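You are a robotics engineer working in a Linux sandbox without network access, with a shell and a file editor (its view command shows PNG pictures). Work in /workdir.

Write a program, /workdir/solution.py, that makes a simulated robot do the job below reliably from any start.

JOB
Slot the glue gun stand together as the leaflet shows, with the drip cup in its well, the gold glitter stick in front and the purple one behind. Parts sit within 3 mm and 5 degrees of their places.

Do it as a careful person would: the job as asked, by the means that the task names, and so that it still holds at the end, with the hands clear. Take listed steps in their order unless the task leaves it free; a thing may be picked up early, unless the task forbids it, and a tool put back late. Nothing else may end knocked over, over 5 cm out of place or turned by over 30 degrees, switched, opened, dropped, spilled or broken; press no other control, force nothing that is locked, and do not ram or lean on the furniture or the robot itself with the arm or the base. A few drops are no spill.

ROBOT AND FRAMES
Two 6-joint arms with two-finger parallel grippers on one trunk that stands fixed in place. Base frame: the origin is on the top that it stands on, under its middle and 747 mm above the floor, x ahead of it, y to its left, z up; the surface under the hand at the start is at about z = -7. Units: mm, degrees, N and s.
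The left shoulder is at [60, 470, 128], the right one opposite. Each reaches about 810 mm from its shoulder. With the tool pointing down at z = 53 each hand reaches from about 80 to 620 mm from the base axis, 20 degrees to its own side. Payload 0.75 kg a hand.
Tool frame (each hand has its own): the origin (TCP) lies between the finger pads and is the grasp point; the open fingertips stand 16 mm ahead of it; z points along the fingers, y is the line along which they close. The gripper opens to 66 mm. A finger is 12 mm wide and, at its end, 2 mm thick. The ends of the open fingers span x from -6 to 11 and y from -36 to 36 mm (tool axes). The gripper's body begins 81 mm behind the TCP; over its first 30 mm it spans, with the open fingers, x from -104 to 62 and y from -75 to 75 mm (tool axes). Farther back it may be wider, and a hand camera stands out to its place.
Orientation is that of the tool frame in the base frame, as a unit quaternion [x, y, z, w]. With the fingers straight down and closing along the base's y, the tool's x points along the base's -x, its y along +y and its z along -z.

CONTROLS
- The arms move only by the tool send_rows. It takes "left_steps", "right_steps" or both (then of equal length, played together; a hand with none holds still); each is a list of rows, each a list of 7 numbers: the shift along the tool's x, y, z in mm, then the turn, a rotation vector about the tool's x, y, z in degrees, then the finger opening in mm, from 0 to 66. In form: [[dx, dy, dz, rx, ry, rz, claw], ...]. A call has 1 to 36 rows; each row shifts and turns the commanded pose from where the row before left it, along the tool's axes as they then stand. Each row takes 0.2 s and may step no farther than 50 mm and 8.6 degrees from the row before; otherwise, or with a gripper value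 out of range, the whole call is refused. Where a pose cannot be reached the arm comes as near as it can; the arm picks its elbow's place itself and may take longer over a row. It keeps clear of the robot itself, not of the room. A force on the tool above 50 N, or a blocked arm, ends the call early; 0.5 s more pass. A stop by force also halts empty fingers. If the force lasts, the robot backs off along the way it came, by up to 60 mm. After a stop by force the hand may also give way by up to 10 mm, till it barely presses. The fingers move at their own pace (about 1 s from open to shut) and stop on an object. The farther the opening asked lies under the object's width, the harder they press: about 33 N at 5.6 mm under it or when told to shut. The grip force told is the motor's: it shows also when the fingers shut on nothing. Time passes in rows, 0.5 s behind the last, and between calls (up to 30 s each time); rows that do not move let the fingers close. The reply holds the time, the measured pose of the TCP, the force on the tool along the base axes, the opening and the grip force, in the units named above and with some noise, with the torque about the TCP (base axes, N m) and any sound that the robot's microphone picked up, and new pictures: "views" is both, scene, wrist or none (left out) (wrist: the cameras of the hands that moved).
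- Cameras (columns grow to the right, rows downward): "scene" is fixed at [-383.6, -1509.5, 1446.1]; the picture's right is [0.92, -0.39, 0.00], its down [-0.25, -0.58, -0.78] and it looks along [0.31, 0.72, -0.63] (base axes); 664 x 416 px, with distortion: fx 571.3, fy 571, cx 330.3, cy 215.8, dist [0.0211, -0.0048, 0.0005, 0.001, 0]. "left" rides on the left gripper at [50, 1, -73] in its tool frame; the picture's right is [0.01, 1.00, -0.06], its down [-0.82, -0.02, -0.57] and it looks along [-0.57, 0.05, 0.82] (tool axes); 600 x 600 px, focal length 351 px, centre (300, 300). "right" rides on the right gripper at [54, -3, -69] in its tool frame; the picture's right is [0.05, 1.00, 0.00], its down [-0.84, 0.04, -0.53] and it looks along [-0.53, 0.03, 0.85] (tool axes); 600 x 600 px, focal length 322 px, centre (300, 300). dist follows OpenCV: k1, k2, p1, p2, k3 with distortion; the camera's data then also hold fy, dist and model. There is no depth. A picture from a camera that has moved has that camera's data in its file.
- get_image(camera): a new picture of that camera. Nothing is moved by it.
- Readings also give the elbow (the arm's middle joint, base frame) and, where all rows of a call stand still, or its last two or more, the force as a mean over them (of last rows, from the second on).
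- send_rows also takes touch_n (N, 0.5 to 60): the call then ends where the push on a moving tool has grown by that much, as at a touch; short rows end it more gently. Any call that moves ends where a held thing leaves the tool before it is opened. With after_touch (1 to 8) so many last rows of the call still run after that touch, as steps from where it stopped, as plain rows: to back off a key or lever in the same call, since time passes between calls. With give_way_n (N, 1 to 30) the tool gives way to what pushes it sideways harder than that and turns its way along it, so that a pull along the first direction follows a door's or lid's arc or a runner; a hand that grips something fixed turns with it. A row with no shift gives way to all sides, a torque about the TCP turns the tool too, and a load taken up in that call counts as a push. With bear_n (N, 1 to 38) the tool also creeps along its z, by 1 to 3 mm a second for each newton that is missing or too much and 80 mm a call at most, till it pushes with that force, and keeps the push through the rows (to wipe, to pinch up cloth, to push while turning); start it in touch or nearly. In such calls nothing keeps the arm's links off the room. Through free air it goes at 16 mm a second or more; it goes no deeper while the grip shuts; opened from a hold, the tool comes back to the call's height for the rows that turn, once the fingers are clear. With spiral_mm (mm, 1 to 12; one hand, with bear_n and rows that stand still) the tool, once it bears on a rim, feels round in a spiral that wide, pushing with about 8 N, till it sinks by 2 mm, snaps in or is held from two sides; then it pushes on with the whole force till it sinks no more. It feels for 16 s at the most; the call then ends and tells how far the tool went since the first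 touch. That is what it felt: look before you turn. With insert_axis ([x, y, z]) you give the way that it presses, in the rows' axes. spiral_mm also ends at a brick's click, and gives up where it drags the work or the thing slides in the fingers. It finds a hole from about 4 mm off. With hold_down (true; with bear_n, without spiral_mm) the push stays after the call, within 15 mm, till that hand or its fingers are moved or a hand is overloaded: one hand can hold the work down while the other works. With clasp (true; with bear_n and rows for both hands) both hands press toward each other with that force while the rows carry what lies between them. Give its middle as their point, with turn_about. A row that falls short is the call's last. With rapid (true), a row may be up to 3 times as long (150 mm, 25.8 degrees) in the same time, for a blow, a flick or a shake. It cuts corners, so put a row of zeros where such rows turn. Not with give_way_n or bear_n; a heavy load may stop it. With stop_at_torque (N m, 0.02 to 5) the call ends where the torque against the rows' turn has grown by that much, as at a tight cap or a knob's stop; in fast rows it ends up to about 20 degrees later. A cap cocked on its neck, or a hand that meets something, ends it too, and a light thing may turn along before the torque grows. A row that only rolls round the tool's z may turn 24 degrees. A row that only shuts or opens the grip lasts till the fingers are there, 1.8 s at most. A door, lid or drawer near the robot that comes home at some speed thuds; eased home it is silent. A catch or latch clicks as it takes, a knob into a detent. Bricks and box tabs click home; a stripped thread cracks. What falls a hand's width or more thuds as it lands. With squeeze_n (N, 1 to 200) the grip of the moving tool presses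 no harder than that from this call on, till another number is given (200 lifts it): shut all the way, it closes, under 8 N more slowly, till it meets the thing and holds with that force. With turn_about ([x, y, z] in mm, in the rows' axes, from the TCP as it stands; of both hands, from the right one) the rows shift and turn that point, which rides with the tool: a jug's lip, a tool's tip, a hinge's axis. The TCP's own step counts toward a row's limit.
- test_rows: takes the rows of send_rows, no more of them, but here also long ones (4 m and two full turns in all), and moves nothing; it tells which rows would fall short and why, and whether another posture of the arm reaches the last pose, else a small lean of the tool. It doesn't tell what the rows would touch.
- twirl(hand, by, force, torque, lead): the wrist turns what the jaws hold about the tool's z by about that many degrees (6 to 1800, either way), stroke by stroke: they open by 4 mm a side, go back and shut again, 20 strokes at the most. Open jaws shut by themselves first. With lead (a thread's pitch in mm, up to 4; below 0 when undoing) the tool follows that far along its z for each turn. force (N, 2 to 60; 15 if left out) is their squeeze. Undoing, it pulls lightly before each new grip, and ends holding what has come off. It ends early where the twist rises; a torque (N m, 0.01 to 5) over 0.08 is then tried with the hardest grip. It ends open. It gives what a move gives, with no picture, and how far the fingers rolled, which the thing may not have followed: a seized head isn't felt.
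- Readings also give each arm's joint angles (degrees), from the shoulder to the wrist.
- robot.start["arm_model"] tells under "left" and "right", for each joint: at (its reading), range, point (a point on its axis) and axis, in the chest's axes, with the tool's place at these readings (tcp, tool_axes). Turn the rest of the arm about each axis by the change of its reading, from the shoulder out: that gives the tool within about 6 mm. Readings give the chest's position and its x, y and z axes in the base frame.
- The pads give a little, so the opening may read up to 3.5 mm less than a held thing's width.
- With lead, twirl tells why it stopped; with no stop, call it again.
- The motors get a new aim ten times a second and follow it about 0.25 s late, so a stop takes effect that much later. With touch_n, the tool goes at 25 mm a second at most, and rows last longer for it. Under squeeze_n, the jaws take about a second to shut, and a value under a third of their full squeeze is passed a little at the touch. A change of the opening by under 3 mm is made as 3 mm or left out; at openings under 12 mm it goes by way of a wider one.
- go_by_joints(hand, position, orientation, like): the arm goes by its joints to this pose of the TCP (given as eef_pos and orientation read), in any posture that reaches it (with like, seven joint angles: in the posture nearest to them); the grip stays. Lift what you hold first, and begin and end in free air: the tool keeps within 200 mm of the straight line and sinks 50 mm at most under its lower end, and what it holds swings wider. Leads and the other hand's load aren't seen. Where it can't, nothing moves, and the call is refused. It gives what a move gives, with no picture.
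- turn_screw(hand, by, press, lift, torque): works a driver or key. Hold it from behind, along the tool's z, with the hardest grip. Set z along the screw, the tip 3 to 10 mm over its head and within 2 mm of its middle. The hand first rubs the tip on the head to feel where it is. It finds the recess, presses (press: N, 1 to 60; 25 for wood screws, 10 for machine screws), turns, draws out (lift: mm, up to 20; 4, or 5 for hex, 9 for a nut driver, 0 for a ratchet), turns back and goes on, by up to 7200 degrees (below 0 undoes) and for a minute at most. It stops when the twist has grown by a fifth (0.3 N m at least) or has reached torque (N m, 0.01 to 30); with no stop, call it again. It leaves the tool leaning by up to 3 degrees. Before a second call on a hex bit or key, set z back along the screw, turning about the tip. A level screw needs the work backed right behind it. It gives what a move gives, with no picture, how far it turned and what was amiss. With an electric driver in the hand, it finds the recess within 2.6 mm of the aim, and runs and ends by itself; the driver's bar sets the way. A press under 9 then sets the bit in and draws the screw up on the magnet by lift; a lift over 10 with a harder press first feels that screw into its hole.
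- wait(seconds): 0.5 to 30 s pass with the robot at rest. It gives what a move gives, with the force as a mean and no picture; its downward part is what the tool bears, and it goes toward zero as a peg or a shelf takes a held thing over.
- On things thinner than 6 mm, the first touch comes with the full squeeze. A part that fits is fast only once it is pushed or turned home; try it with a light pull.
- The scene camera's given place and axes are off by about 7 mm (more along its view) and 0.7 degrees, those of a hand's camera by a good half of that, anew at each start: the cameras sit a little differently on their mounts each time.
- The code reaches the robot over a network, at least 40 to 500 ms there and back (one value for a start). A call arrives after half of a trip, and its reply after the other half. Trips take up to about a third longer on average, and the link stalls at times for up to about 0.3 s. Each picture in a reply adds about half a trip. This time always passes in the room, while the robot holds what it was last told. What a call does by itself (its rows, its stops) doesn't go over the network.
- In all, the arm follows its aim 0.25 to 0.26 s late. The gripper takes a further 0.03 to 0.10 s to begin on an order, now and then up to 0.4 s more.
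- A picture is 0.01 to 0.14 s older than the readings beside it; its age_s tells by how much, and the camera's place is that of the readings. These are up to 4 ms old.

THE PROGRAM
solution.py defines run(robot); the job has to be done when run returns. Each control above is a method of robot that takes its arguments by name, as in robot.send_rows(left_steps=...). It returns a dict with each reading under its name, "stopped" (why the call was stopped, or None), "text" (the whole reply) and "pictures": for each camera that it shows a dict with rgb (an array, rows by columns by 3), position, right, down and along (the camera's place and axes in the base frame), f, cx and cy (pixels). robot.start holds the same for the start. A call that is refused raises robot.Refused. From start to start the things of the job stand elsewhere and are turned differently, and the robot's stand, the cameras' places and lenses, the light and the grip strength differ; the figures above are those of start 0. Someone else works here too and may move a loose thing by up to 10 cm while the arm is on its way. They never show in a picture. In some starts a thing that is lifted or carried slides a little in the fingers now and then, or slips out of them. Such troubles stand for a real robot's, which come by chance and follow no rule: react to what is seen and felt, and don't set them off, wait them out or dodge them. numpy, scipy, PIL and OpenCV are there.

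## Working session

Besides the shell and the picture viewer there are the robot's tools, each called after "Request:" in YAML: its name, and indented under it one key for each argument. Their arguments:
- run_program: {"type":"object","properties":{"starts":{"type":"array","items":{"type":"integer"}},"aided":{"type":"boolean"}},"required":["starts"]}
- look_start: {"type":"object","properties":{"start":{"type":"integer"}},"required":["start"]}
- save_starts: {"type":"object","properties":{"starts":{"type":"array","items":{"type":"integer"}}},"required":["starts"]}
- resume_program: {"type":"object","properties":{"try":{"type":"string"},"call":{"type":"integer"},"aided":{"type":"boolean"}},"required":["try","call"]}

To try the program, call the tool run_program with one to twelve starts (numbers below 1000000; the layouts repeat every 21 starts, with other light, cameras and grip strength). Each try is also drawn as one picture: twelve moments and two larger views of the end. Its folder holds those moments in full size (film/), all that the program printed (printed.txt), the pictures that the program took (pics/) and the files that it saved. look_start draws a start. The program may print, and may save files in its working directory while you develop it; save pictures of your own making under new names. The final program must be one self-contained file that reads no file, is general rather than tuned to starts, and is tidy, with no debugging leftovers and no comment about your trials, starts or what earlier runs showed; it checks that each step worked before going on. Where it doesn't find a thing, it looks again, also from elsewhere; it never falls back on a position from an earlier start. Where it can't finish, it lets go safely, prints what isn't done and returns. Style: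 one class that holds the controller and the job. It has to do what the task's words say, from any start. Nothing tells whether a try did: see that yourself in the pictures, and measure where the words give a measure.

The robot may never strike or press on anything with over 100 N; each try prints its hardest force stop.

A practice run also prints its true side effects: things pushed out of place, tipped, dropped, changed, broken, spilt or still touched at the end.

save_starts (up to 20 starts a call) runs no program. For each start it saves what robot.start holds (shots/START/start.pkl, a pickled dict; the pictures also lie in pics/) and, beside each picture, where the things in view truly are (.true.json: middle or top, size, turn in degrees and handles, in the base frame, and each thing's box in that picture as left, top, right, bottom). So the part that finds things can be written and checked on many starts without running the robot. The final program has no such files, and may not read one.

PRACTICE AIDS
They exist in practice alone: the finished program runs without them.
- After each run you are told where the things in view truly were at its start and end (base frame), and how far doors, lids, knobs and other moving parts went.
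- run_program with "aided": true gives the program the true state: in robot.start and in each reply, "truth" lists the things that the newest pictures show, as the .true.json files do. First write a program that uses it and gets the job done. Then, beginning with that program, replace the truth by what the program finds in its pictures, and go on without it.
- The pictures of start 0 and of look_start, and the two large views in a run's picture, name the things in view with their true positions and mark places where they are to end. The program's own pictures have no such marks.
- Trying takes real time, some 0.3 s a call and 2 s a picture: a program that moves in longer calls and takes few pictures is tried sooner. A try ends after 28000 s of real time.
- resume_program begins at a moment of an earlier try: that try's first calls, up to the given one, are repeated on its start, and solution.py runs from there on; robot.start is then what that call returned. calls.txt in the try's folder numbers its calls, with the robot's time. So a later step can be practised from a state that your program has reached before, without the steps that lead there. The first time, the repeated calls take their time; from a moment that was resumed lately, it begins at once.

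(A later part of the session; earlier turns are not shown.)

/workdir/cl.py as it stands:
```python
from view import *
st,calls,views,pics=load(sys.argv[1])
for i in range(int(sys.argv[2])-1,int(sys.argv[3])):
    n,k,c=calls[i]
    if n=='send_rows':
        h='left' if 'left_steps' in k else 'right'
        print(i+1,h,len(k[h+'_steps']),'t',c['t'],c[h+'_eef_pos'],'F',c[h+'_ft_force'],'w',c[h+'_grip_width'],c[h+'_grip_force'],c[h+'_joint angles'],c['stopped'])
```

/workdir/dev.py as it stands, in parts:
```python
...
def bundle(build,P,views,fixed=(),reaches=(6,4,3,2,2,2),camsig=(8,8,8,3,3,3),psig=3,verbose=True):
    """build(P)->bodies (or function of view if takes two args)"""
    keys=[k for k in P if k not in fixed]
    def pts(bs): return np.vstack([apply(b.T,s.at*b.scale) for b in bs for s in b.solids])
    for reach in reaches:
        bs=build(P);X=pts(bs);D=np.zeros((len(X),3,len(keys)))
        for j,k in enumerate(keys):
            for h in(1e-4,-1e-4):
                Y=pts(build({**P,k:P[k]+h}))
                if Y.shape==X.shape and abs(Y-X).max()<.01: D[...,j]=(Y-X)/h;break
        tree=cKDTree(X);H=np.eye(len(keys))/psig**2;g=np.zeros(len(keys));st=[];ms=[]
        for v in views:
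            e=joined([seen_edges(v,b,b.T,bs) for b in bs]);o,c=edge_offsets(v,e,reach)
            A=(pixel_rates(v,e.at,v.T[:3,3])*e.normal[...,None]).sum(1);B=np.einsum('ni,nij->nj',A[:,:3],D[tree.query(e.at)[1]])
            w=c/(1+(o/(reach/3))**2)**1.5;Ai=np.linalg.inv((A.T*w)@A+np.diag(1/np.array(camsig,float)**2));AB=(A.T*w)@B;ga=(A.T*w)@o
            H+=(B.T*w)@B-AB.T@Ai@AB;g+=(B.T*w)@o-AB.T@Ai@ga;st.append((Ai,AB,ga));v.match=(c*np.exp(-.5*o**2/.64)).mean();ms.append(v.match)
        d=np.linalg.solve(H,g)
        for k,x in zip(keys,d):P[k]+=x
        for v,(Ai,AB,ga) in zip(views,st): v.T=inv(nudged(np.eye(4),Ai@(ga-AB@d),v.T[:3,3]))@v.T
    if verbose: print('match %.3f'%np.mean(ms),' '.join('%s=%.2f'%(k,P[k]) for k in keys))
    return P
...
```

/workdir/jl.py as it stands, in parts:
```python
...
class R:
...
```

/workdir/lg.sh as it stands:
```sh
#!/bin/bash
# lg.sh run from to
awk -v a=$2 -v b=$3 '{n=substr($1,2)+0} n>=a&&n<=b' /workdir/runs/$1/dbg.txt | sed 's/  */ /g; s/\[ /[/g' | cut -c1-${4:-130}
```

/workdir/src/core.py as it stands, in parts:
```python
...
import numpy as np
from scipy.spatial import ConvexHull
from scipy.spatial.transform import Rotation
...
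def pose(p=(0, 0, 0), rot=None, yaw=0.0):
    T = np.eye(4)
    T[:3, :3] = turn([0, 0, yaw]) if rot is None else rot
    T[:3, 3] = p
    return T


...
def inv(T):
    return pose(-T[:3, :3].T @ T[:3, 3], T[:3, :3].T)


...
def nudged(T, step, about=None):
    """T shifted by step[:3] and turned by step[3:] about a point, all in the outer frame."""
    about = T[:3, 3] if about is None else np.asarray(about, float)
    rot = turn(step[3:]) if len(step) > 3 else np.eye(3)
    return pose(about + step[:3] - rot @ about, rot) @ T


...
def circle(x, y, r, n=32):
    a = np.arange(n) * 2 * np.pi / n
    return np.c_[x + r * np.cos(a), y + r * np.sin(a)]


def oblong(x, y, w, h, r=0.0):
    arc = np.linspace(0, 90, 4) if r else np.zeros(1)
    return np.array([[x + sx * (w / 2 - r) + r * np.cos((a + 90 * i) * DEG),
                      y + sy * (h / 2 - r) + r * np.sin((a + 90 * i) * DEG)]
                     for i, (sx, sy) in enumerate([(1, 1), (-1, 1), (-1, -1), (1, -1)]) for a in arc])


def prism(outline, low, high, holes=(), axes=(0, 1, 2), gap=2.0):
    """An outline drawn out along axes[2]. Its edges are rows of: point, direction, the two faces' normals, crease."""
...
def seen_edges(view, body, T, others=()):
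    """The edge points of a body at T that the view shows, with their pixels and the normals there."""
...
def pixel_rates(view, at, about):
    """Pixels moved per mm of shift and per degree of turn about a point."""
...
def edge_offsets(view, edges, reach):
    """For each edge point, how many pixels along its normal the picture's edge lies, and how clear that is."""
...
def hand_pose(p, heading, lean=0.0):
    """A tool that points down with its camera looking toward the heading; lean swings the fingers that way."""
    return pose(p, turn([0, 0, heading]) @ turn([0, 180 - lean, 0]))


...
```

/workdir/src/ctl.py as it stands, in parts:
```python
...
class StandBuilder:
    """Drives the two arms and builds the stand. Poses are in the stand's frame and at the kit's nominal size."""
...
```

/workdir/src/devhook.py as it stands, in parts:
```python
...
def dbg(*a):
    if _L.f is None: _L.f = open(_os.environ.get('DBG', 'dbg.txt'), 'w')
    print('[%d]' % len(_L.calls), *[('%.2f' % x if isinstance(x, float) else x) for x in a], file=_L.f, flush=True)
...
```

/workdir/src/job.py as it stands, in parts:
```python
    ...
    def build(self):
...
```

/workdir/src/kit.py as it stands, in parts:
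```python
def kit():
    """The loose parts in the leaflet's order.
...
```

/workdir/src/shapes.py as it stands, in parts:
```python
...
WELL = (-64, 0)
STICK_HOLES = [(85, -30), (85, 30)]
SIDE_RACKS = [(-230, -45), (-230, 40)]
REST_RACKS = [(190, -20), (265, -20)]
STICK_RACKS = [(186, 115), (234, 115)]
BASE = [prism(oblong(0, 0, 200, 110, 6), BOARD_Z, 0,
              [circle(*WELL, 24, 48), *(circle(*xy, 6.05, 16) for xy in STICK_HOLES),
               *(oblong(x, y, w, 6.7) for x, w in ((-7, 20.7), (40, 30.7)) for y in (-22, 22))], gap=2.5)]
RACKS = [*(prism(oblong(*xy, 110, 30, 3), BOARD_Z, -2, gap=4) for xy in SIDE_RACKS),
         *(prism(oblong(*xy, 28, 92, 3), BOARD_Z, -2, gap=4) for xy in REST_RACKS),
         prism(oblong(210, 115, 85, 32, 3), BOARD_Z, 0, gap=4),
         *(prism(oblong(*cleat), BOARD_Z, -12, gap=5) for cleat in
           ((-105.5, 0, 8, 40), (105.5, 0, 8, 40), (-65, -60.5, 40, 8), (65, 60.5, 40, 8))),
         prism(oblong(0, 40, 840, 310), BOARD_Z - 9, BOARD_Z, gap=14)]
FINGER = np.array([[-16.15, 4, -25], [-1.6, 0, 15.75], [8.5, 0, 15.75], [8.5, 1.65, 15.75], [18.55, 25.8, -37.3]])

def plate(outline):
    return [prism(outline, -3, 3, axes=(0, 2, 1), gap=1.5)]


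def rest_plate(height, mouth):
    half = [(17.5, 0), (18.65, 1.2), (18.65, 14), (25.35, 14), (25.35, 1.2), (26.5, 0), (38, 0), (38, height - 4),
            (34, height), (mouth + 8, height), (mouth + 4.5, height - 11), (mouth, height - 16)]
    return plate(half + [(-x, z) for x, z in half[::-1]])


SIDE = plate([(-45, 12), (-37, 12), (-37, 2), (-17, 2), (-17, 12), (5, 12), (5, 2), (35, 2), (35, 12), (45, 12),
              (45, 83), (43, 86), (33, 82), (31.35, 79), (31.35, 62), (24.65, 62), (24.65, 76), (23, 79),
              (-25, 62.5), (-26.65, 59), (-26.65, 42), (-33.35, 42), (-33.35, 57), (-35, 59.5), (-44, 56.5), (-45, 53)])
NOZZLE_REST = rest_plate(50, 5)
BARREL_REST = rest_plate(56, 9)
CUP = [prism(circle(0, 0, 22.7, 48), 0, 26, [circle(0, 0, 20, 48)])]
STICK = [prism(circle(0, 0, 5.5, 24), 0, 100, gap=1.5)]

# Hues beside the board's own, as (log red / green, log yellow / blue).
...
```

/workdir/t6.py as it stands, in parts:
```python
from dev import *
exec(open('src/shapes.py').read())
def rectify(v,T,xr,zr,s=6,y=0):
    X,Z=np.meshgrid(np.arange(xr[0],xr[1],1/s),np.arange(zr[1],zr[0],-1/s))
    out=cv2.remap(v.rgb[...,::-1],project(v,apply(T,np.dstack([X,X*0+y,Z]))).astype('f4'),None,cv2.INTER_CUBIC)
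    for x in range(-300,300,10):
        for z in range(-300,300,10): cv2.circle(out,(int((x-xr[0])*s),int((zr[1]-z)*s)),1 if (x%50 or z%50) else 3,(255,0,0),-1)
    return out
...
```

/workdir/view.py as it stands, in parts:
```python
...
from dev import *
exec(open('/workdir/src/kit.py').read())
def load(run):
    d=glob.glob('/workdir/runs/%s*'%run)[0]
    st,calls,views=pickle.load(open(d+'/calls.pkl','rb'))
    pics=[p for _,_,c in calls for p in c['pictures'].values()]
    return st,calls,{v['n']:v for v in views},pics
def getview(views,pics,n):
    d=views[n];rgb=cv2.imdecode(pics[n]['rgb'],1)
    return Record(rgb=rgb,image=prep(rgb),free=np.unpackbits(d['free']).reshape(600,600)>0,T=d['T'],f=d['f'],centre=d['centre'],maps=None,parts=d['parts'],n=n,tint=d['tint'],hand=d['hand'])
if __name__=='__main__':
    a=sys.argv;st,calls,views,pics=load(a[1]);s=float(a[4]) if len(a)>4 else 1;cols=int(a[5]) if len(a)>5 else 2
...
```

View /tmp/a.png

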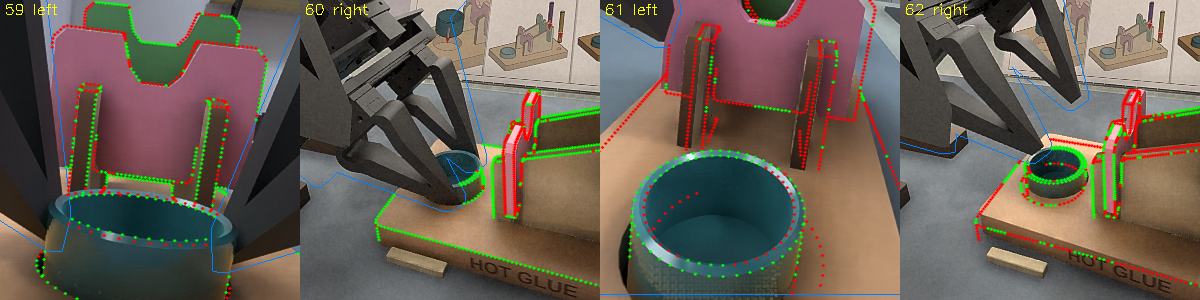

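```bash
cd /workdir && ./lg.sh 010_start13 94 101; python cl.py 010_start13 97 102; ./lg.sh 010_start13 22 54 | grep -v look;  python view.py 010_start13 /tmp/a.png $(grep -E '^\[(9[6-9])\] look' runs/010_start13/dbg.txt | sed 's/.*#\([0-9]*\).*/\1/' | paste -sd,) 1 2
```

```text
[94] look #30 right m0.82 n864 [1.13 0.68 0.36 -0.45 0.04 -0.03] k0.937
[94] confirm nozzle rest m0.76 n265 c0.93 [242.02 -25.72 -18.71] [0.05 -0.04 -90.22] True
[94] plan right 10 180 180 3.44 8
[96] look #31 right m0.76 n210 [0.58 -0.9 1.14 -0.09 0.23 0. ] k0.936
[96] confirm nozzle rest m0.82 n261 c0.91 [242.1 -24.72 -18.63] [0.13 0.08 -90.1 ] True
[97] creep z 55.9 miss [-0.14 -1.13 -1.72 -0.45 0.03 0.05] trail [-0.14 -1.13 -1.72] F [0.6 0.4 3.3]
[98] creep z 19.9 miss [-0.33 -0.76 -0.03 -0.05 0.18 0.33] trail [-0.47 -1.89 -1.75] F [0.7 -1. 3.9]
[99] look #32 right m0.69 n107 [0.15 0.34 -0.37 -0.03 0.11 0.03] k0.936
[99] confirm nozzle rest m0.81 n261 c0.94 [242.15 -24.71 -18.75] [0.16 0.16 -90.16] True
[100] creep z 13.8 miss [0.49 0.66 -1.84 -0.05 -0.03 -0.37] trail [-0.13 -1.43 -3.04] F [-1.3 -0.1 12.5]
[101] grip 4.60 [4.26 0.87 1.71 0.2 -0.09 0.16]
97 right 3 t 137.5 [304.8, -359.1, 75.0] F [0.6, 0.4, 3.3] w 25.5 0.0 [27.6, -15.5, 0.0, 138.3, -6.1, 46.1, 33.0] None
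98 right 5 t 139.2 [304.5, -359.3, 39.8] F [0.7, -1.0, 3.9] w 25.5 0.0 [27.7, -10.2, 0.0, 141.6, -7.1, 38.0, 34.7] None
100 right 3 t 140.7 [303.4, -358.6, 35.4] F [-1.3, -0.1, 12.5] w 25.5 0.4 [27.7, -9.8, 0.0, 142.3, -6.9, 36.6, 34.0] None
101 right 3 t 142.3 [304.9, -363.1, 35.3] F [-1.2, -4.3, 13.9] w 4.6 27.8 [26.7, -9.9, 0.0, 142.5, -7.0, 36.4, 33.3] None
102 right 7 t 144.3 [302.7, -360.5, 56.9] F [1.2, 0.8, -6.0] w 4.6 28.6 [27.1, -13.4, 0.0, 140.6, -5.6, 41.8, 32.1] None
[24] confirm back side m0.80 n443 c0.90 [21.12 23.92 33.07] [0.28 -0.11 -0.09] True
[24] watch step [0.46 0.18 0.24 0.02 -0.04 0.03] sd [0.1 0.06 0.1 0.08 0.19 0.1 ]
[25] creep z 26.0 miss [-1.12 -0.9 -0.22 -0.34 0.08 0.1 ] trail [0. 0. 0.] F [1.5 0. 3.5]
[26] creep z 14.0 miss [-0.14 -1.22 0.54 -0.29 0.08 -0.27] trail [-0.14 -1.22 0.54] F [1.2 0.7 3.1]
[28] confirm back side m0.83 n438 c0.80 [17.73 20.37 13.5 ] [0.26 -0.18 0.29] True
[28] watch step [0.07 -0.04 -0.1 -0.03 -0.12 0.07] sd [0.1 0.05 0.1 0.09 0.2 0.08]
[29] creep z 8.0 miss [-0.5 -0.22 -0.43 -0.21 0.12 -0.16] trail [-0.49 -1.37 0.33] F [1.1 0.3 4.4]
[30] creep z 3.0 miss [-1.2 0.09 -0.45 -0.23 0.17 0.01] trail [-1.33 -1.31 0.1 ] F [1.1 0.3 3.3]
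[30] RETRY gate
[31] creep z 26.0 miss [-2.72 0.58 -0.18 -0.25 0.46 0.33] trail [-1.33 -1.31 0.1 ] F [0.4 1.1 -5.4]
[32] creep z 14.0 miss [0.62 0.54 -0.83 -0.13 0.41 0.4 ] trail [-0.71 -0.77 -0.73] F [0.5 0.6 3.7]
[33] creep z 8.0 miss [-0.7 -0.64 -0.15 -0.04 -0.34 -0.29] trail [-1.2 -1.21 -0.81] F [0.4 1.1 4. ]
[34] creep z 3.0 miss [0.81 0.1 -0.08 -0.04 -0.39 -0.22] trail [-0.63 -1.14 -0.85] F [1.1 0.3 3.6]
[34] RETRY gate
[35] creep z 26.0 miss [-2.22 0.53 0.64 0.11 0.06 0.15] trail [-0.63 -1.14 -0.85] F [1.1 -0.3 -6.7]
[36] creep z 14.0 miss [-0.77 0.11 0.29 0.01 -0.1 0.28] trail [-1.41 -1.04 -0.55] F [2. 1.3 3.7]
[38] confirm back side m0.84 n440 c0.82 [18.06 19.03 13.43] [-0.05 0.06 -0.23] True
[38] watch step [-0.14 0.01 -0.05 -0.03 -0.03 0.06] sd [0.1 0.05 0.09 0.08 0.19 0.08]
[39] creep z 8.0 miss [-0.79 0.24 0.46 0.2 0.02 -0.14] trail [-1.96 -0.87 -0.33] F [0. 0.3 3.5]
[40] creep z 3.0 miss [-0.1 -0.27 -0.84 0.02 -0.14 -0.1 ] trail [-2.03 -1.06 -0.74] F [1.4 0.3 3.1]
[41] creep z -6.0 miss [1.17 -1.29 -3.88 0.1 -0.44 0.41] trail [-2.03 -1.06 -0.74] F [-0.5 -2.8 10.9]
[41] RETRY gate
[42] creep z 26.0 miss [-1.18 0.75 2.11 -0. 0.3 0.32] trail [-2.03 -1.06 -0.74] F [1.8 0.3 -5.9]
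[43] creep z 14.0 miss [1.14 1.34 -0.05 -0.27 -0.17 -0.06] trail [-0.89 0.28 -0.79] F [0.4 0.7 3.6]
[44] creep z 8.0 miss [-2.17 0.55 1.71 0.32 0.42 0.11] trail [-2.41 0.67 0.07] F [-2.2 -1.2 1.3]
[45] creep z 3.0 miss [-1.41 1.35 2.64 0.62 0.65 0.06] trail [-3.39 1.61 1.39] F [-5.2 -3.6 1.6]
[45] RETRY gate
[46] creep z 26.0 miss [0.51 -3.27 -1.5 0.21 0.39 0.14] trail [-3.39 1.61 1.39] F [1.3 -0.2 -6.1]
[47] creep z 14.0 miss [1.88 -2.73 -2.28 0.09 0.1 0.08] trail [-1.51 -1.13 -0.89] F [0.4 -0.1 4.2]
[49] confirm back side m0.83 n440 c0.86 [16.26 21.32 16.14] [-0.19 -0.25 0.05] True
[49] watch step [0.22 -0.03 0.04 -0.06 -0.06 -0.04] sd [0.1 0.05 0.1 0.08 0.19 0.09]
[50] creep z 8.0 miss [-0.47 0.13 -0.03 0.2 0.14 -0.12] trail [-1.83 -1.04 -0.9 ] F [0.3 1.2 4.5]
[51] creep z 3.0 miss [0.35 -0.21 0.37 0.19 0.07 -0.08] trail [-1.59 -1.19 -0.71] F [0.1 1.2 4.7]
[52] creep z -6.0 miss [0.57 -0.17 0.54 0.37 0.07 -0.13] trail [-1.59 -1.19 -0.71] F [0.6 0.4 2.8]
[53] creep z -15.0 miss [0.86 -0.5 -2.74 0.18 -0.29 -0.09] trail [-1.59 -1.19 -0.71] F [1.6 -0.5 9.7]
```

View /tmp/a.png

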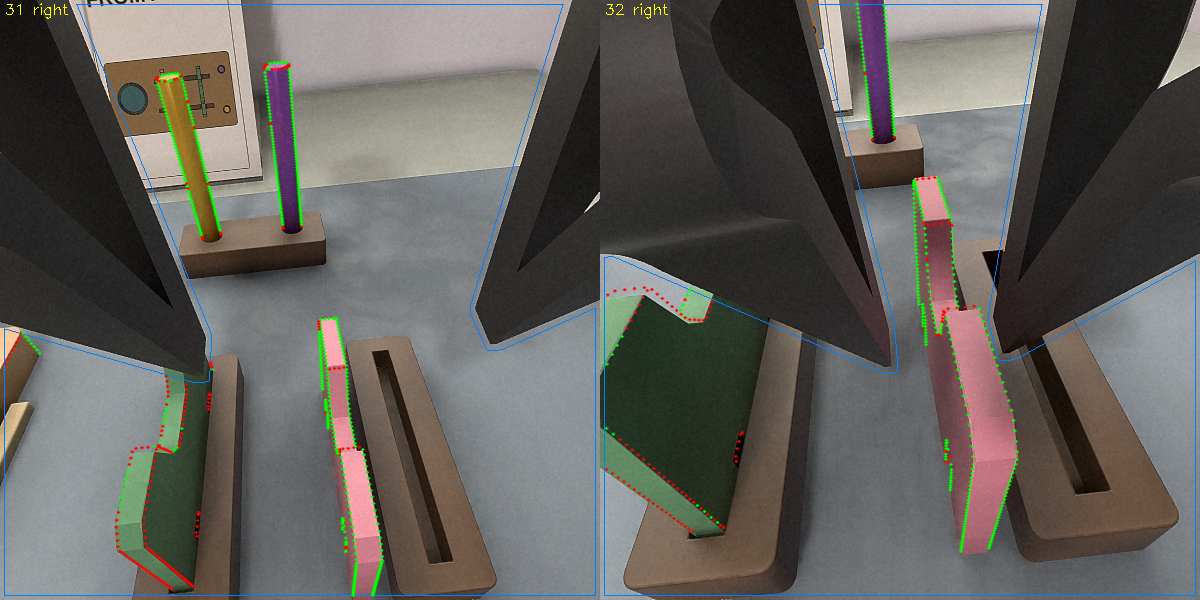

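```bash
cd /workdir && cat > t12.py <<'EOF'
import sys,glob,collections,numpy as np
np.set_printoptions(precision=2,suppress=True,linewidth=200)
D=collections.defaultdict(list)
for d in sorted(glob.glob('runs/009*')):
    for l in open(d+'/dbg.txt'):
        w=l.split()
        if w[1]=='E':
            e=np.array(w[4:],float).reshape(-1,6);b=np.zeros(6);L=[]
            for k,x in enumerate(e):
                L.append(x+b)
                if k<3: b=b+x*(1 if k==0 else .7)
            D[w[3]].append(L)
for S in '0123':
    a=np.array(D[S])
    for nm,ax in(('xy',[0,1]),('z',[2])):
        X=np.vstack([a[:,:,i] for i in ax]);A=X[:,:2]-X[:,2:3];y=X[:,3]-X[:,2];c=np.linalg.lstsq(A,y,rcond=None)[0]
        print(S,nm,'weights',np.r_[c,1-c.sum()],'sd',(y-A@c).std().round(2),'raw sd',X.std(0))
EOF
python t12.py; grep -h -B1 -E 'creep z (-6.0|44.0|24.0|64.0) ' runs/010_start{0,3,8}/dbg.txt | grep creep | sed 's/  */ /g; s/\[ /[/g' | awk '{printf "%s %s %s %s %s | ", $4,$6,$7,$8,$NF; if(NR%2==0)print ""}'
```

```text
0 xy weights [ 0.13 -0.07  0.93] sd 0.51 raw sd [0.9  1.02 0.99 1.08 1.04]
0 z weights [ 0.2  -0.06  0.87] sd 0.79 raw sd [1.92 2.05 2.18 2.09 1.64]
1 xy weights [0.35 0.05 0.61] sd 0.53 raw sd [0.94 0.86 0.91 0.95 0.88]
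1 z weights [ 0.41 -0.06  0.65] sd 1.11 raw sd [1.56 1.34 1.42 1.48 1.48]
2 xy weights [0.08 0.42 0.5 ] sd 0.73 raw sd [0.98 0.96 0.83 0.93 0.78]
2 z weights [ 0.21 -0.17  0.95] sd 1.46 raw sd [1.59 1.46 1.89 2.18 1.67]
3 xy weights [0.24 0.2  0.57] sd 0.48 raw sd [0.81 0.76 0.82 0.79 0.81]
3 z weights [0.44 0.03 0.53] sd 1.2 raw sd [1.82 2.36 2.03 2.03 1.69]
3.0 [0. 0.38 0.25 2.6] | -6.0 [-0.68 -0.82 0.7 3.7] | 
3.0 [-0.5 0.14 0.9 2.8] | -6.0 [-0.06 0.15 -0.74 3.4] | 
76.0 [-1.11 -2.22 0.45 4.2] | 64.0 [-0.7 -1.12 -1.22 3.5] | 
76.0 [-0.72 -0.08 4.19 -4.2] | 64.0 [-0.22 0.83 -0.51 3.1] | 
53.0 [0.03 0.45 -0.66 4.1] | 44.0 [-0.15 -0.91 0.17 3.4] | 
44.0 [-2.08 0.45 4.01 -5.1] | 33.0 [-0.45 -0.43 0.55 2.8] | 
24.0 [0.64 -0.61 0.57 ] | 73.0 [0.52 -0.55 -0.19 2.5] | 
64.0 [0.05 -0.11 0.66 2.8] | 53.0 [0.18 0.01 0.93 3.9] | 
44.0 [0.05 -0.02 0.88 4.2] | 3.0 [-0.33 -0.16 -0.03 4.1] | 
-6.0 [1.11 0.13 0.53 4.2] | 3.0 [0.18 -0.1 0.23 4.2] | 
-6.0 [-0.3 0.31 -0.82 3.5] | 3.0 [0.35 -0.14 0.77 5.3] | 
-6.0 [-0.15 -0.03 0.69 3.5] | 3.0 [0.05 0.45 0.05 3.4] | 
-6.0 [-0.7 -0.68 -3.99 8.1] | 3.0 [0.19 -0.03 0.64 3.8] | 
-6.0 [0.07 -0.09 -0.26 2.1] | 3.0 [0.63 0.04 0.61 3.4] | 
-6.0 [-0.26 0.01 0.42 3.5] | 76.0 [0.01 -0.57 2.72 2.9] | 
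64.0 [0.99 0.35 1.85 1.8] | 76.0 [-1.48 -0.65 2.9 -5.7] | 
64.0 [0.65 -1.08 -1.1 3.3] | 53.0 [0.09 0.65 0.34 3.7] | 
44.0 [-0.44 -0.81 -1.97 3.8] | 44.0 [-1.91 -0.28 1.76 -5.1] | 
33.0 [-0.25 0.05 -1.13 3.4] | 24.0 [0.33 1.08 -2.54 3.1] | 
73.0 [0.12 -0.12 -0.56 5.3] | 64.0 [-0.83 0.1 0.56 3.3] | 
53.0 [0.07 -0.22 -0.62 4.2] | 44.0 [-0.17 0.62 0.72 3.9] | 
3.0 [-0.42 0.23 0.02 ] | -6.0 [-0.63 0.28 -0.88 2.4] | 
3.0 [-0.5 -0.26 0.61 ] | -6.0 [0.12 -0.35 -0.09 ] | 
3.0 [-0.12 0.22 0.53 0.5] | -6.0 [0.44 -0.69 -1.27 4.1] | 
3.0 [-0.63 0.67 1.66 3.1] | -6.0 [0.06 -0.25 -0.67 3.9] | 
3.0 [-0.2 0.63 -0.74 ] | -6.0 [0.09 -0.25 0.09 3.8] | 
```

```bash
cd /workdir && cat > refine.py <<'EOF'
# refine outlines: part pose free per view (with prior), outline params shared
from view import *
import re
def collect(runs,name):
    out=[]
    for r in runs:
        st,calls,views,pics=load(r);last=[]
        for l in open(glob.glob('runs/%s*'%r)[0]+'/dbg.txt'):
            m=re.match(r'\[(\d+)\] look #(\d+)',l)
            if m: last=[x for x in last if x[0]==int(m[1])-1]+[(int(m[1]),int(m[2]))]
            elif 'confirm' in l and name in l and 'True' in l:
                full=l.split('confirm ')[1].split(' m')[0]
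                for _,n in last:
                    v=getview(views,pics,n);v.PT=dict(v.parts)[full]
                    if v.PT is None: continue
                    K={p.name:p for p in kit()};v.others=[Record(solids=BASE+RACKS,T=np.eye(4))]+[Record(solids=K[k].solids,T=T) for k,T in v.parts if T is not None and k!=full];out.append(v)
                last=[]
    return out
def refine(build,P,views,rnd=False,reaches=(4,3,2,2,2)):
    keys=list(P);pts=lambda S:np.vstack([s.at for s in S]);sig=np.array([.3,.3,.3,.4,.4,.001 if rnd else .4])
    for v in views: v.step=np.zeros(6)
    for reach in reaches:
        S=build(P);X=pts(S);D=np.zeros((len(X),3,len(keys)))
        for j,k in enumerate(keys):
            for h in(1e-4,-1e-4):
                Y=pts(build({**P,k:P[k]+h}))
                if Y.shape==X.shape and abs(Y-X).max()<.01: D[...,j]=(Y-X)/h;break
        tree=cKDTree(X);H=np.eye(len(keys))/1;g=np.zeros(len(keys));st=[];ms=[]
        for v in views:
            T=v.PT@nudged(np.eye(4),v.step,(0,0,30));w=Record(**{**vars(v),'T':inv(T)@v.T})
            e=seen_edges(w,Record(solids=S),np.eye(4),[Record(solids=o.solids,T=inv(T)@o.T) for o in v.others])
            if len(e.at)<10: st.append(None);continue
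            o,c=edge_offsets(w,e,reach);A=(pixel_rates(w,e.at,np.array([0,0,30.]))*e.normal[...,None]).sum(1);B=np.einsum('ni,nij->nj',A[:,:3],D[tree.query(e.at)[1]])
            wt=c/(1+(o/(reach/2.5))**2)**1.5/4;Ai=np.linalg.inv((A.T*wt)@A+np.diag(1/sig**2));AB=(A.T*wt)@B;ga=(A.T*wt)@o-v.step/sig**2
            H+=(B.T*wt)@B-AB.T@Ai@AB;g+=(B.T*wt)@o-AB.T@Ai@ga;st.append((Ai,AB,ga));ms.append((c*np.exp(-.5*o**2/.64)).mean())
        d=np.linalg.solve(H,g)
        for k,x in zip(keys,d):P[k]+=x
        for v,s in zip(views,st):
            if s: v.step=v.step+s[0]@(s[2]-s[1]@d)
        print('%.3f'%np.mean(ms),end=' ')
    print(len(views),' '.join('%s=%.2f(%.2f)'%(k,P[k],s) for k,s in zip(keys,np.sqrt(np.diag(np.linalg.inv(H))))));return P
def side(P):
    g=Record(**P)
    return plate([(-g.w0,12),(-37,12),(-37,g.t),(-17,g.t),(-17,12),(5,12),(5,g.t),(35,g.t),(35,12),(g.w1,12),(g.w1,g.a),(g.bx,g.bz),(g.cx,g.cz),(g.n1,g.d),(g.n1,g.f1),(g.n2,g.f1),(g.n2,g.e),(g.gx,g.gz),(g.hx,g.hz),(g.n3,g.i),(g.n3,g.f2),(g.n4,g.f2),(g.n4,g.j),(g.kx,g.kz),(g.lx,g.lz),(-g.w0,g.m)])
def rest(P):
    g=Record(**P)
    half=[(22-g.s-g.cx,g.b),(22-g.s,g.cz),(22-g.s,g.d),(22+g.s,g.d),(22+g.s,g.cz),(22+g.s+g.cx,g.b),(g.w,g.b),(g.w,g.h-g.k),(g.w-g.k2,g.h),(g.m1,g.h),(g.m2,g.z2),(g.m3,g.z3)]
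    return plate(half+[(-x,z) for x,z in half[::-1]])
if __name__=='__main__':
    runs=['010_start0','010_start3','010_start13']
    refine(side,dict(w0=45,w1=45,t=2,a=83,bx=43,bz=86,cx=33,cz=82,n1=31.35,d=79,f1=62,n2=24.65,e=76,gx=23,gz=79,hx=-25,hz=62.5,n3=-26.65,i=59,f2=42,n4=-33.35,j=57,kx=-35,kz=59.5,lx=-44,lz=56.5,m=53),collect(runs,'side'))
    for nm,h,m in(('nozzle',50,5),('barrel',56,9)):
        refine(rest,dict(s=3.35,cx=1.2,cz=1.2,b=0,d=14,w=38,h=h,k=4,k2=4,m1=m+8,m2=m+4.5,z2=h-11,m3=m,z3=h-16),collect(runs,nm),reaches=(6,5,4,3,2,2))
    refine(lambda P:[prism(circle(0,0,P['r'],48),P['b'],P['h'],[circle(0,0,P['i'],48)])],dict(r=22.7,b=0,h=26,i=20),collect(runs[:2],'cup'),True)
    refine(lambda P:[prism(circle(0,0,P['r'],24),P['b'],P['h'],gap=1.5)],dict(r=5.5,b=0,h=100),collect(runs[:2],'stick'),True)
EOF
time python refine.py
```

```text
0.783 0.827 0.846 0.853 0.851 72 w0=44.97(0.06) w1=44.91(0.06) t=1.69(0.14) a=82.76(0.61) bx=43.43(0.12) bz=85.95(0.08) cx=32.64(0.20) cz=81.19(0.19) n1=31.39(0.12) d=78.28(0.56) f1=61.96(0.18) n2=24.47(0.11) e=75.74(0.73) gx=23.11(0.11) gz=79.09(0.07) hx=-25.34(0.10) hz=62.14(0.08) n3=-26.49(0.09) i=58.56(0.78) f2=42.11(0.18) n4=-33.49(0.11) j=56.47(0.29) kx=-35.12(0.09) kz=59.81(0.12) lx=-43.69(0.29) lz=55.96(0.25) m=52.40(0.60)
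0.741 0.800 0.823 0.838 0.846 0.845 33 s=3.50(0.09) cx=2.14(0.33) cz=3.87(0.48) b=0.03(0.14) d=14.11(0.27) w=37.86(0.05) h=49.77(0.09) k=3.82(0.24) k2=3.79(0.19) m1=14.02(0.08) m2=9.13(0.39) z2=38.00(0.55) m3=5.04(0.44) z3=33.88(0.27)
0.787 0.838 0.857 0.867 0.873 0.873 33 s=3.57(0.15) cx=1.88(0.37) cz=3.13(0.72) b=-0.16(0.18) d=13.85(0.31) w=38.01(0.05) h=55.79(0.11) k=3.90(0.25) k2=3.82(0.19) m1=18.10(0.07) m2=13.27(0.36) z2=44.00(0.73) m3=9.12(0.57) z3=39.82(0.26)
0.650 0.769 0.814 0.819 0.821 22 r=22.85(0.04) b=1.43(0.25) h=26.17(0.12) i=19.80(0.04)
0.786 0.804 0.814 0.812 0.812 44 r=5.47(0.02) b=0.15(0.32) h=99.98(0.12)
real	0m7.023s
user	0m6.471s
sys	0m0.582s
```

```bash
cd /workdir && python - <<'EOF'
s=open('src/shapes.py').read()
a=s.index("def rest_plate");b=s.index("STICK = ")
s=s[:a]+'''def rest_plate(height, mouth):
    half = [(16.5, 0), (18.5, 3.5), (18.5, 14), (25.5, 14), (25.5, 3.5), (27.5, 0), (38, 0), (38, height - 4),
            (34, height), (mouth + 9, height), (mouth + 4.2, height - 12), (mouth, height - 16)]
    return plate(half + [(-x, z) for x, z in half[::-1]])


SIDE = plate([(-45, 12), (-37, 12), (-37, 1.7), (-17, 1.7), (-17, 12), (5, 12), (5, 1.7), (35, 1.7), (35, 12), (45, 12),
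              (45, 82.8), (43.4, 86), (33, 81.6), (31.5, 78.3), (31.5, 62), (24.5, 62), (24.5, 75.7), (23.1, 79.1),
              (-25.3, 62.1), (-26.5, 58.6), (-26.5, 42), (-33.5, 42), (-33.5, 56.5), (-35.1, 59.8), (-43.7, 56),
              (-45, 52.4)])
NOZZLE_REST = rest_plate(50, 5)
BARREL_REST = rest_plate(56, 9)
CUP = [prism(circle(0, 0, 22.9, 48), 1, 26.1, [circle(0, 0, 19.8, 48)])]
'''+s[b:]
s=s.replace("from scipy","from scipy")
open('src/shapes.py','w').write(s)

open('src/kit.py','w').write('''

def grips(point, width, opening, headings=(0, 180), leans=(0, 10, 20, 30, 40, -12)):
    """Tool poses, in a part's frame, that put the pads' ends on either side of a point."""
    return [Record(T=hand_pose(point, heading, lean) @ pose(-PAD), point=point, width=width, opening=opening,
                   cost=abs(lean - 5) / 10) for heading in headings for lean in leans]


def kit():
    """The loose parts in the leaflet's order.

    seat: where it belongs; gates: the heights over the seat at which it has to find an opening; spins: turns that
    leave it the same; lies: how it can rest on a level top; cover: how much of it shows its colour at the least.
    """
    def part(name, solids, colour, seat, gates, height, holds, **more):
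        return Record(**{**dict(name=name, solids=solids, colour=colour, seat=seat, gates=gates, holds=holds, T=None,
                                middle=np.array([0, 0, height / 2]), squeeze=200, cover=0.6, round=False, spins=[0],
                                racks=[], lies=[np.eye(4)], done=False, tries=0), **more})

    sides = [pose((*xy, -14)) for xy in SIDE_RACKS]
    side = grips((1, 0, 46), 6, 24)
    rests = dict(spins=[0, 180], racks=[pose((*xy, -14), yaw=90) for xy in REST_RACKS])
    nozzle, barrel = (grips((0, 0, z), 6, 20) for z in (26, 30))
    round_ = dict(round=True, spins=range(0, 360, 30))
    sticks = [pose((*xy, -14)) for xy in STICK_RACKS]
    stick = grips((0, 0, 74), 11, 30, [0])
    return [part("back side", SIDE, "wood", pose((20, 22, -12)), [12], 80, side, racks=sides[::-1]),
            part("front side", SIDE, "wood", pose((20, -22, -12)), [12], 80, side, racks=sides),
            part("nozzle rest", NOZZLE_REST, "pink", pose((-10, 0, 16), yaw=90), [33, 14], 50, nozzle, **rests),
            part("barrel rest", BARREL_REST, "green", pose((48, 0, 36), yaw=90), [33, 14], 56, barrel, **rests),
            part("drip cup", CUP, "teal", pose((*WELL, -13)), [13], 26, grips((0, 0, 24), 45, 62, [0]),
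                 squeeze=14, cover=0.4, **round_),
            part("gold stick", STICK, "gold", pose((*STICK_HOLES[0], -14)), [14], 100, stick, racks=sticks, **round_),
            part("purple stick", STICK, "purple", pose((*STICK_HOLES[1], -14)), [14], 100, stick, racks=sticks[::-1],
                 **round_)]
''')
s=open('src/shapes.py').read()
s=s.replace("FINGER = ","PAD = np.array([3.0, 0, 11])  # the middle of the pads' ends in the tool frame\nFINGER = ")
open('src/shapes.py','w').write(s)
EOF
python view.py 010_start13 /tmp/a.png 8,56,60,67 1 2 raw; cat t6.py | head -30
```

```text
from dev import *
exec(open('src/shapes.py').read())
def rectify(v,T,xr,zr,s=6,y=0):
    X,Z=np.meshgrid(np.arange(xr[0],xr[1],1/s),np.arange(zr[1],zr[0],-1/s))
    out=cv2.remap(v.rgb[...,::-1],project(v,apply(T,np.dstack([X,X*0+y,Z]))).astype('f4'),None,cv2.INTER_CUBIC)
    for x in range(-300,300,10):
        for z in range(-300,300,10): cv2.circle(out,(int((x-xr[0])*s),int((zr[1]-z)*s)),1 if (x%50 or z%50) else 3,(255,0,0),-1)
    return out
if __name__=='__main__':
  V,P,W,k,M=pickle.load(open('pics/V0.pkl','rb'));ims=[]
  B=[Record(scale=k,T=np.eye(4),solids=s) for s in(BASE,RACKS)]
  for i,T,y in((-6,pose(np.array([-230,-45,-14])*k),-3),(-4,pose(np.array([265,-20,-14])*k,yaw=90),-3),(-2,pose(np.array([190,-20,-14])*k,yaw=90),-3)):
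    v=V[i];v.image=prep(v.rgb);v.T=inv(W)@v.read;r=fit_camera(v,B,[6,6,6,2,2,2]);v.T=r.T;r=fit_camera(v,B,[6,6,6,2,2,2],rough=False);v.T=r.T;print(r.match)
    ims.append(rectify(v,T@np.diag([k,k,k,1]),(-50,50),(0,95),y=y))
  cv2.imwrite('pics/a.png',np.hstack(ims))
```

View /tmp/a.png

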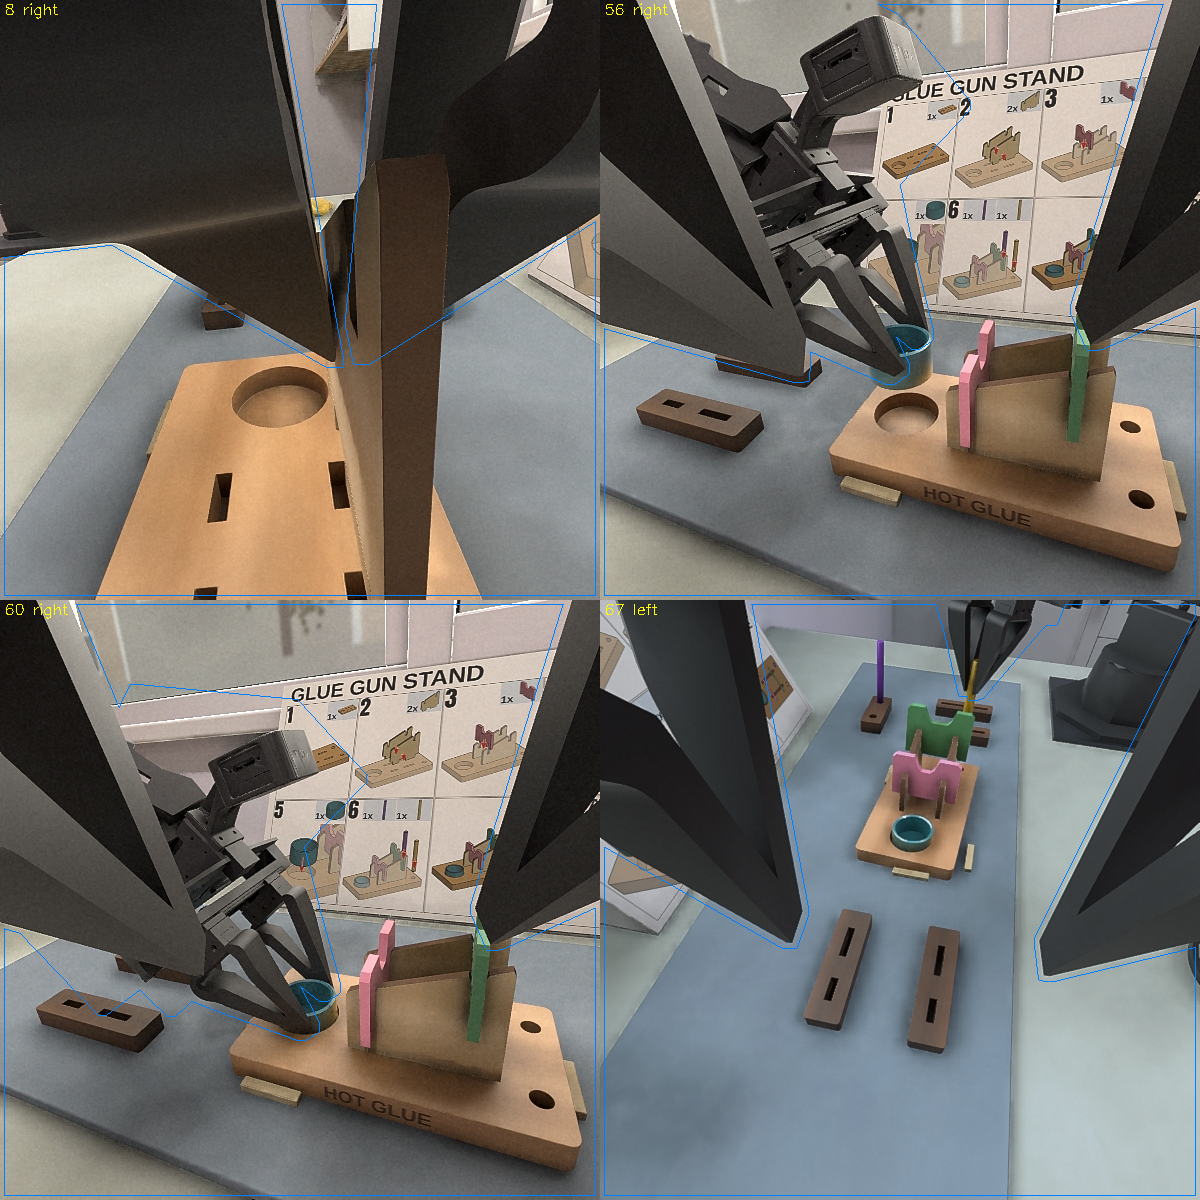

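```bash
cd /workdir && cat > t13.py <<'EOF'
from jl import *
from t6 import rectify
ims=[]
for run,own,n in (('010_start13',55,56),('007',19,20),('007',55,56)):
    st,calls,views,pics=load(run);j=S.StandBuilder(R(st));arm=getattr(j,views[own]['hand'])
    T=views[own]['T']@inv(arm.told_mount);v=getview(views,pics,n);k=.935 if '13' in run else 1
    M=arm.told_mount.copy();M[:3,3]/=k;T=views[own]['T']@inv(M)@np.diag([1/k,1/k,-1/k,1])
    ims.append(rectify(v,T,(-130,100),(-30,170),s=2))
cv2.imwrite('/tmp/a.png',np.hstack(ims))
EOF
sed -i "s#open('src/shapes.py')#open('/workdir/src/shapes.py')#" t6.py; python t13.py
```

```text
(no output)
```

View /tmp/a.png

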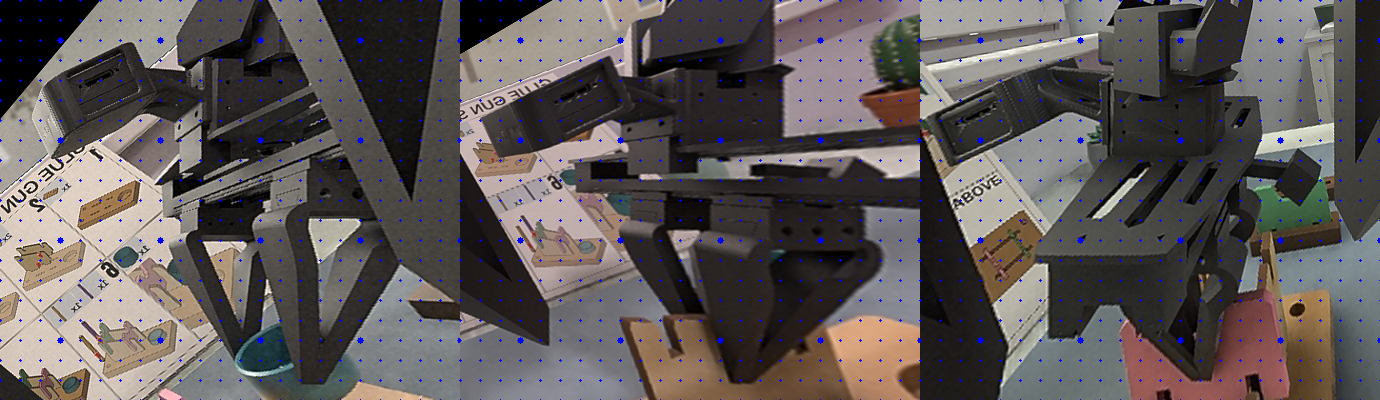

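```bash
cd /workdir && cat > t14.py <<'EOF'
from refine import *
V=[]
for r in ['010_start0','010_start3']:
    st,calls,views,pics=load(r);K={p.name:p for p in kit()}
    for n in views:
        v=getview(views,pics,n)
        if abs(v.T[0,3])>200 and n>20: v.PT=np.eye(4);v.others=[Record(solids=BASE,T=np.eye(4))]+[Record(solids=K[k].solids,T=T) for k,T in v.parts if T is not None];V.append(v)
def racks(P):
    g=Record(**P)
    return [*(prism(oblong(x,y,g.sl,g.sw,3),-18,g.sz,[oblong(x-27,y,g.a,g.c),oblong(x+20,y,g.b,g.c)],gap=3) for x,y in SIDE_RACKS),
      *(prism(oblong(*xy,g.rw,g.rl,3),-18,g.rz,[oblong(*xy,g.d,g.e)],gap=3) for xy in REST_RACKS),
      prism(oblong(210,115,g.tl,g.tw,3),-18,g.tz,[circle(*xy,g.r,16) for xy in STICK_RACKS],gap=3),
      *(prism(oblong(*c),-18,g.cz,gap=3) for c in((-g.cx,0,g.cw,40),(g.cx,0,g.cw,40),(-g.cu,-g.cy,40,g.cw),(g.cu,g.cy,40,g.cw)))]
refine(racks,dict(sl=110,sw=30,sz=-2,a=21.5,b=31.5,c=7.5,rw=28,rl=92,rz=-2,d=7.5,e=77.5,tl=85,tw=32,tz=0,r=6.3,cz=-12,cx=105.5,cy=60.5,cu=65,cw=8),V,reaches=(4,3,3,2,2))
EOF
python t14.py
```

```text
0.788 0.872 0.879 0.886 0.884 28 sl=109.79(0.26) sw=29.94(0.11) sz=-1.99(0.21) a=20.86(0.57) b=30.75(0.60) c=6.59(0.19) rw=27.95(0.06) rl=91.89(0.13) rz=-2.31(0.12) d=7.23(0.08) e=77.83(0.25) tl=84.92(0.14) tw=31.73(0.10) tz=0.02(0.14) r=6.34(0.07) cz=-12.36(0.19) cx=105.69(0.14) cy=60.60(0.11) cu=65.12(0.22) cw=7.67(0.15)
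```

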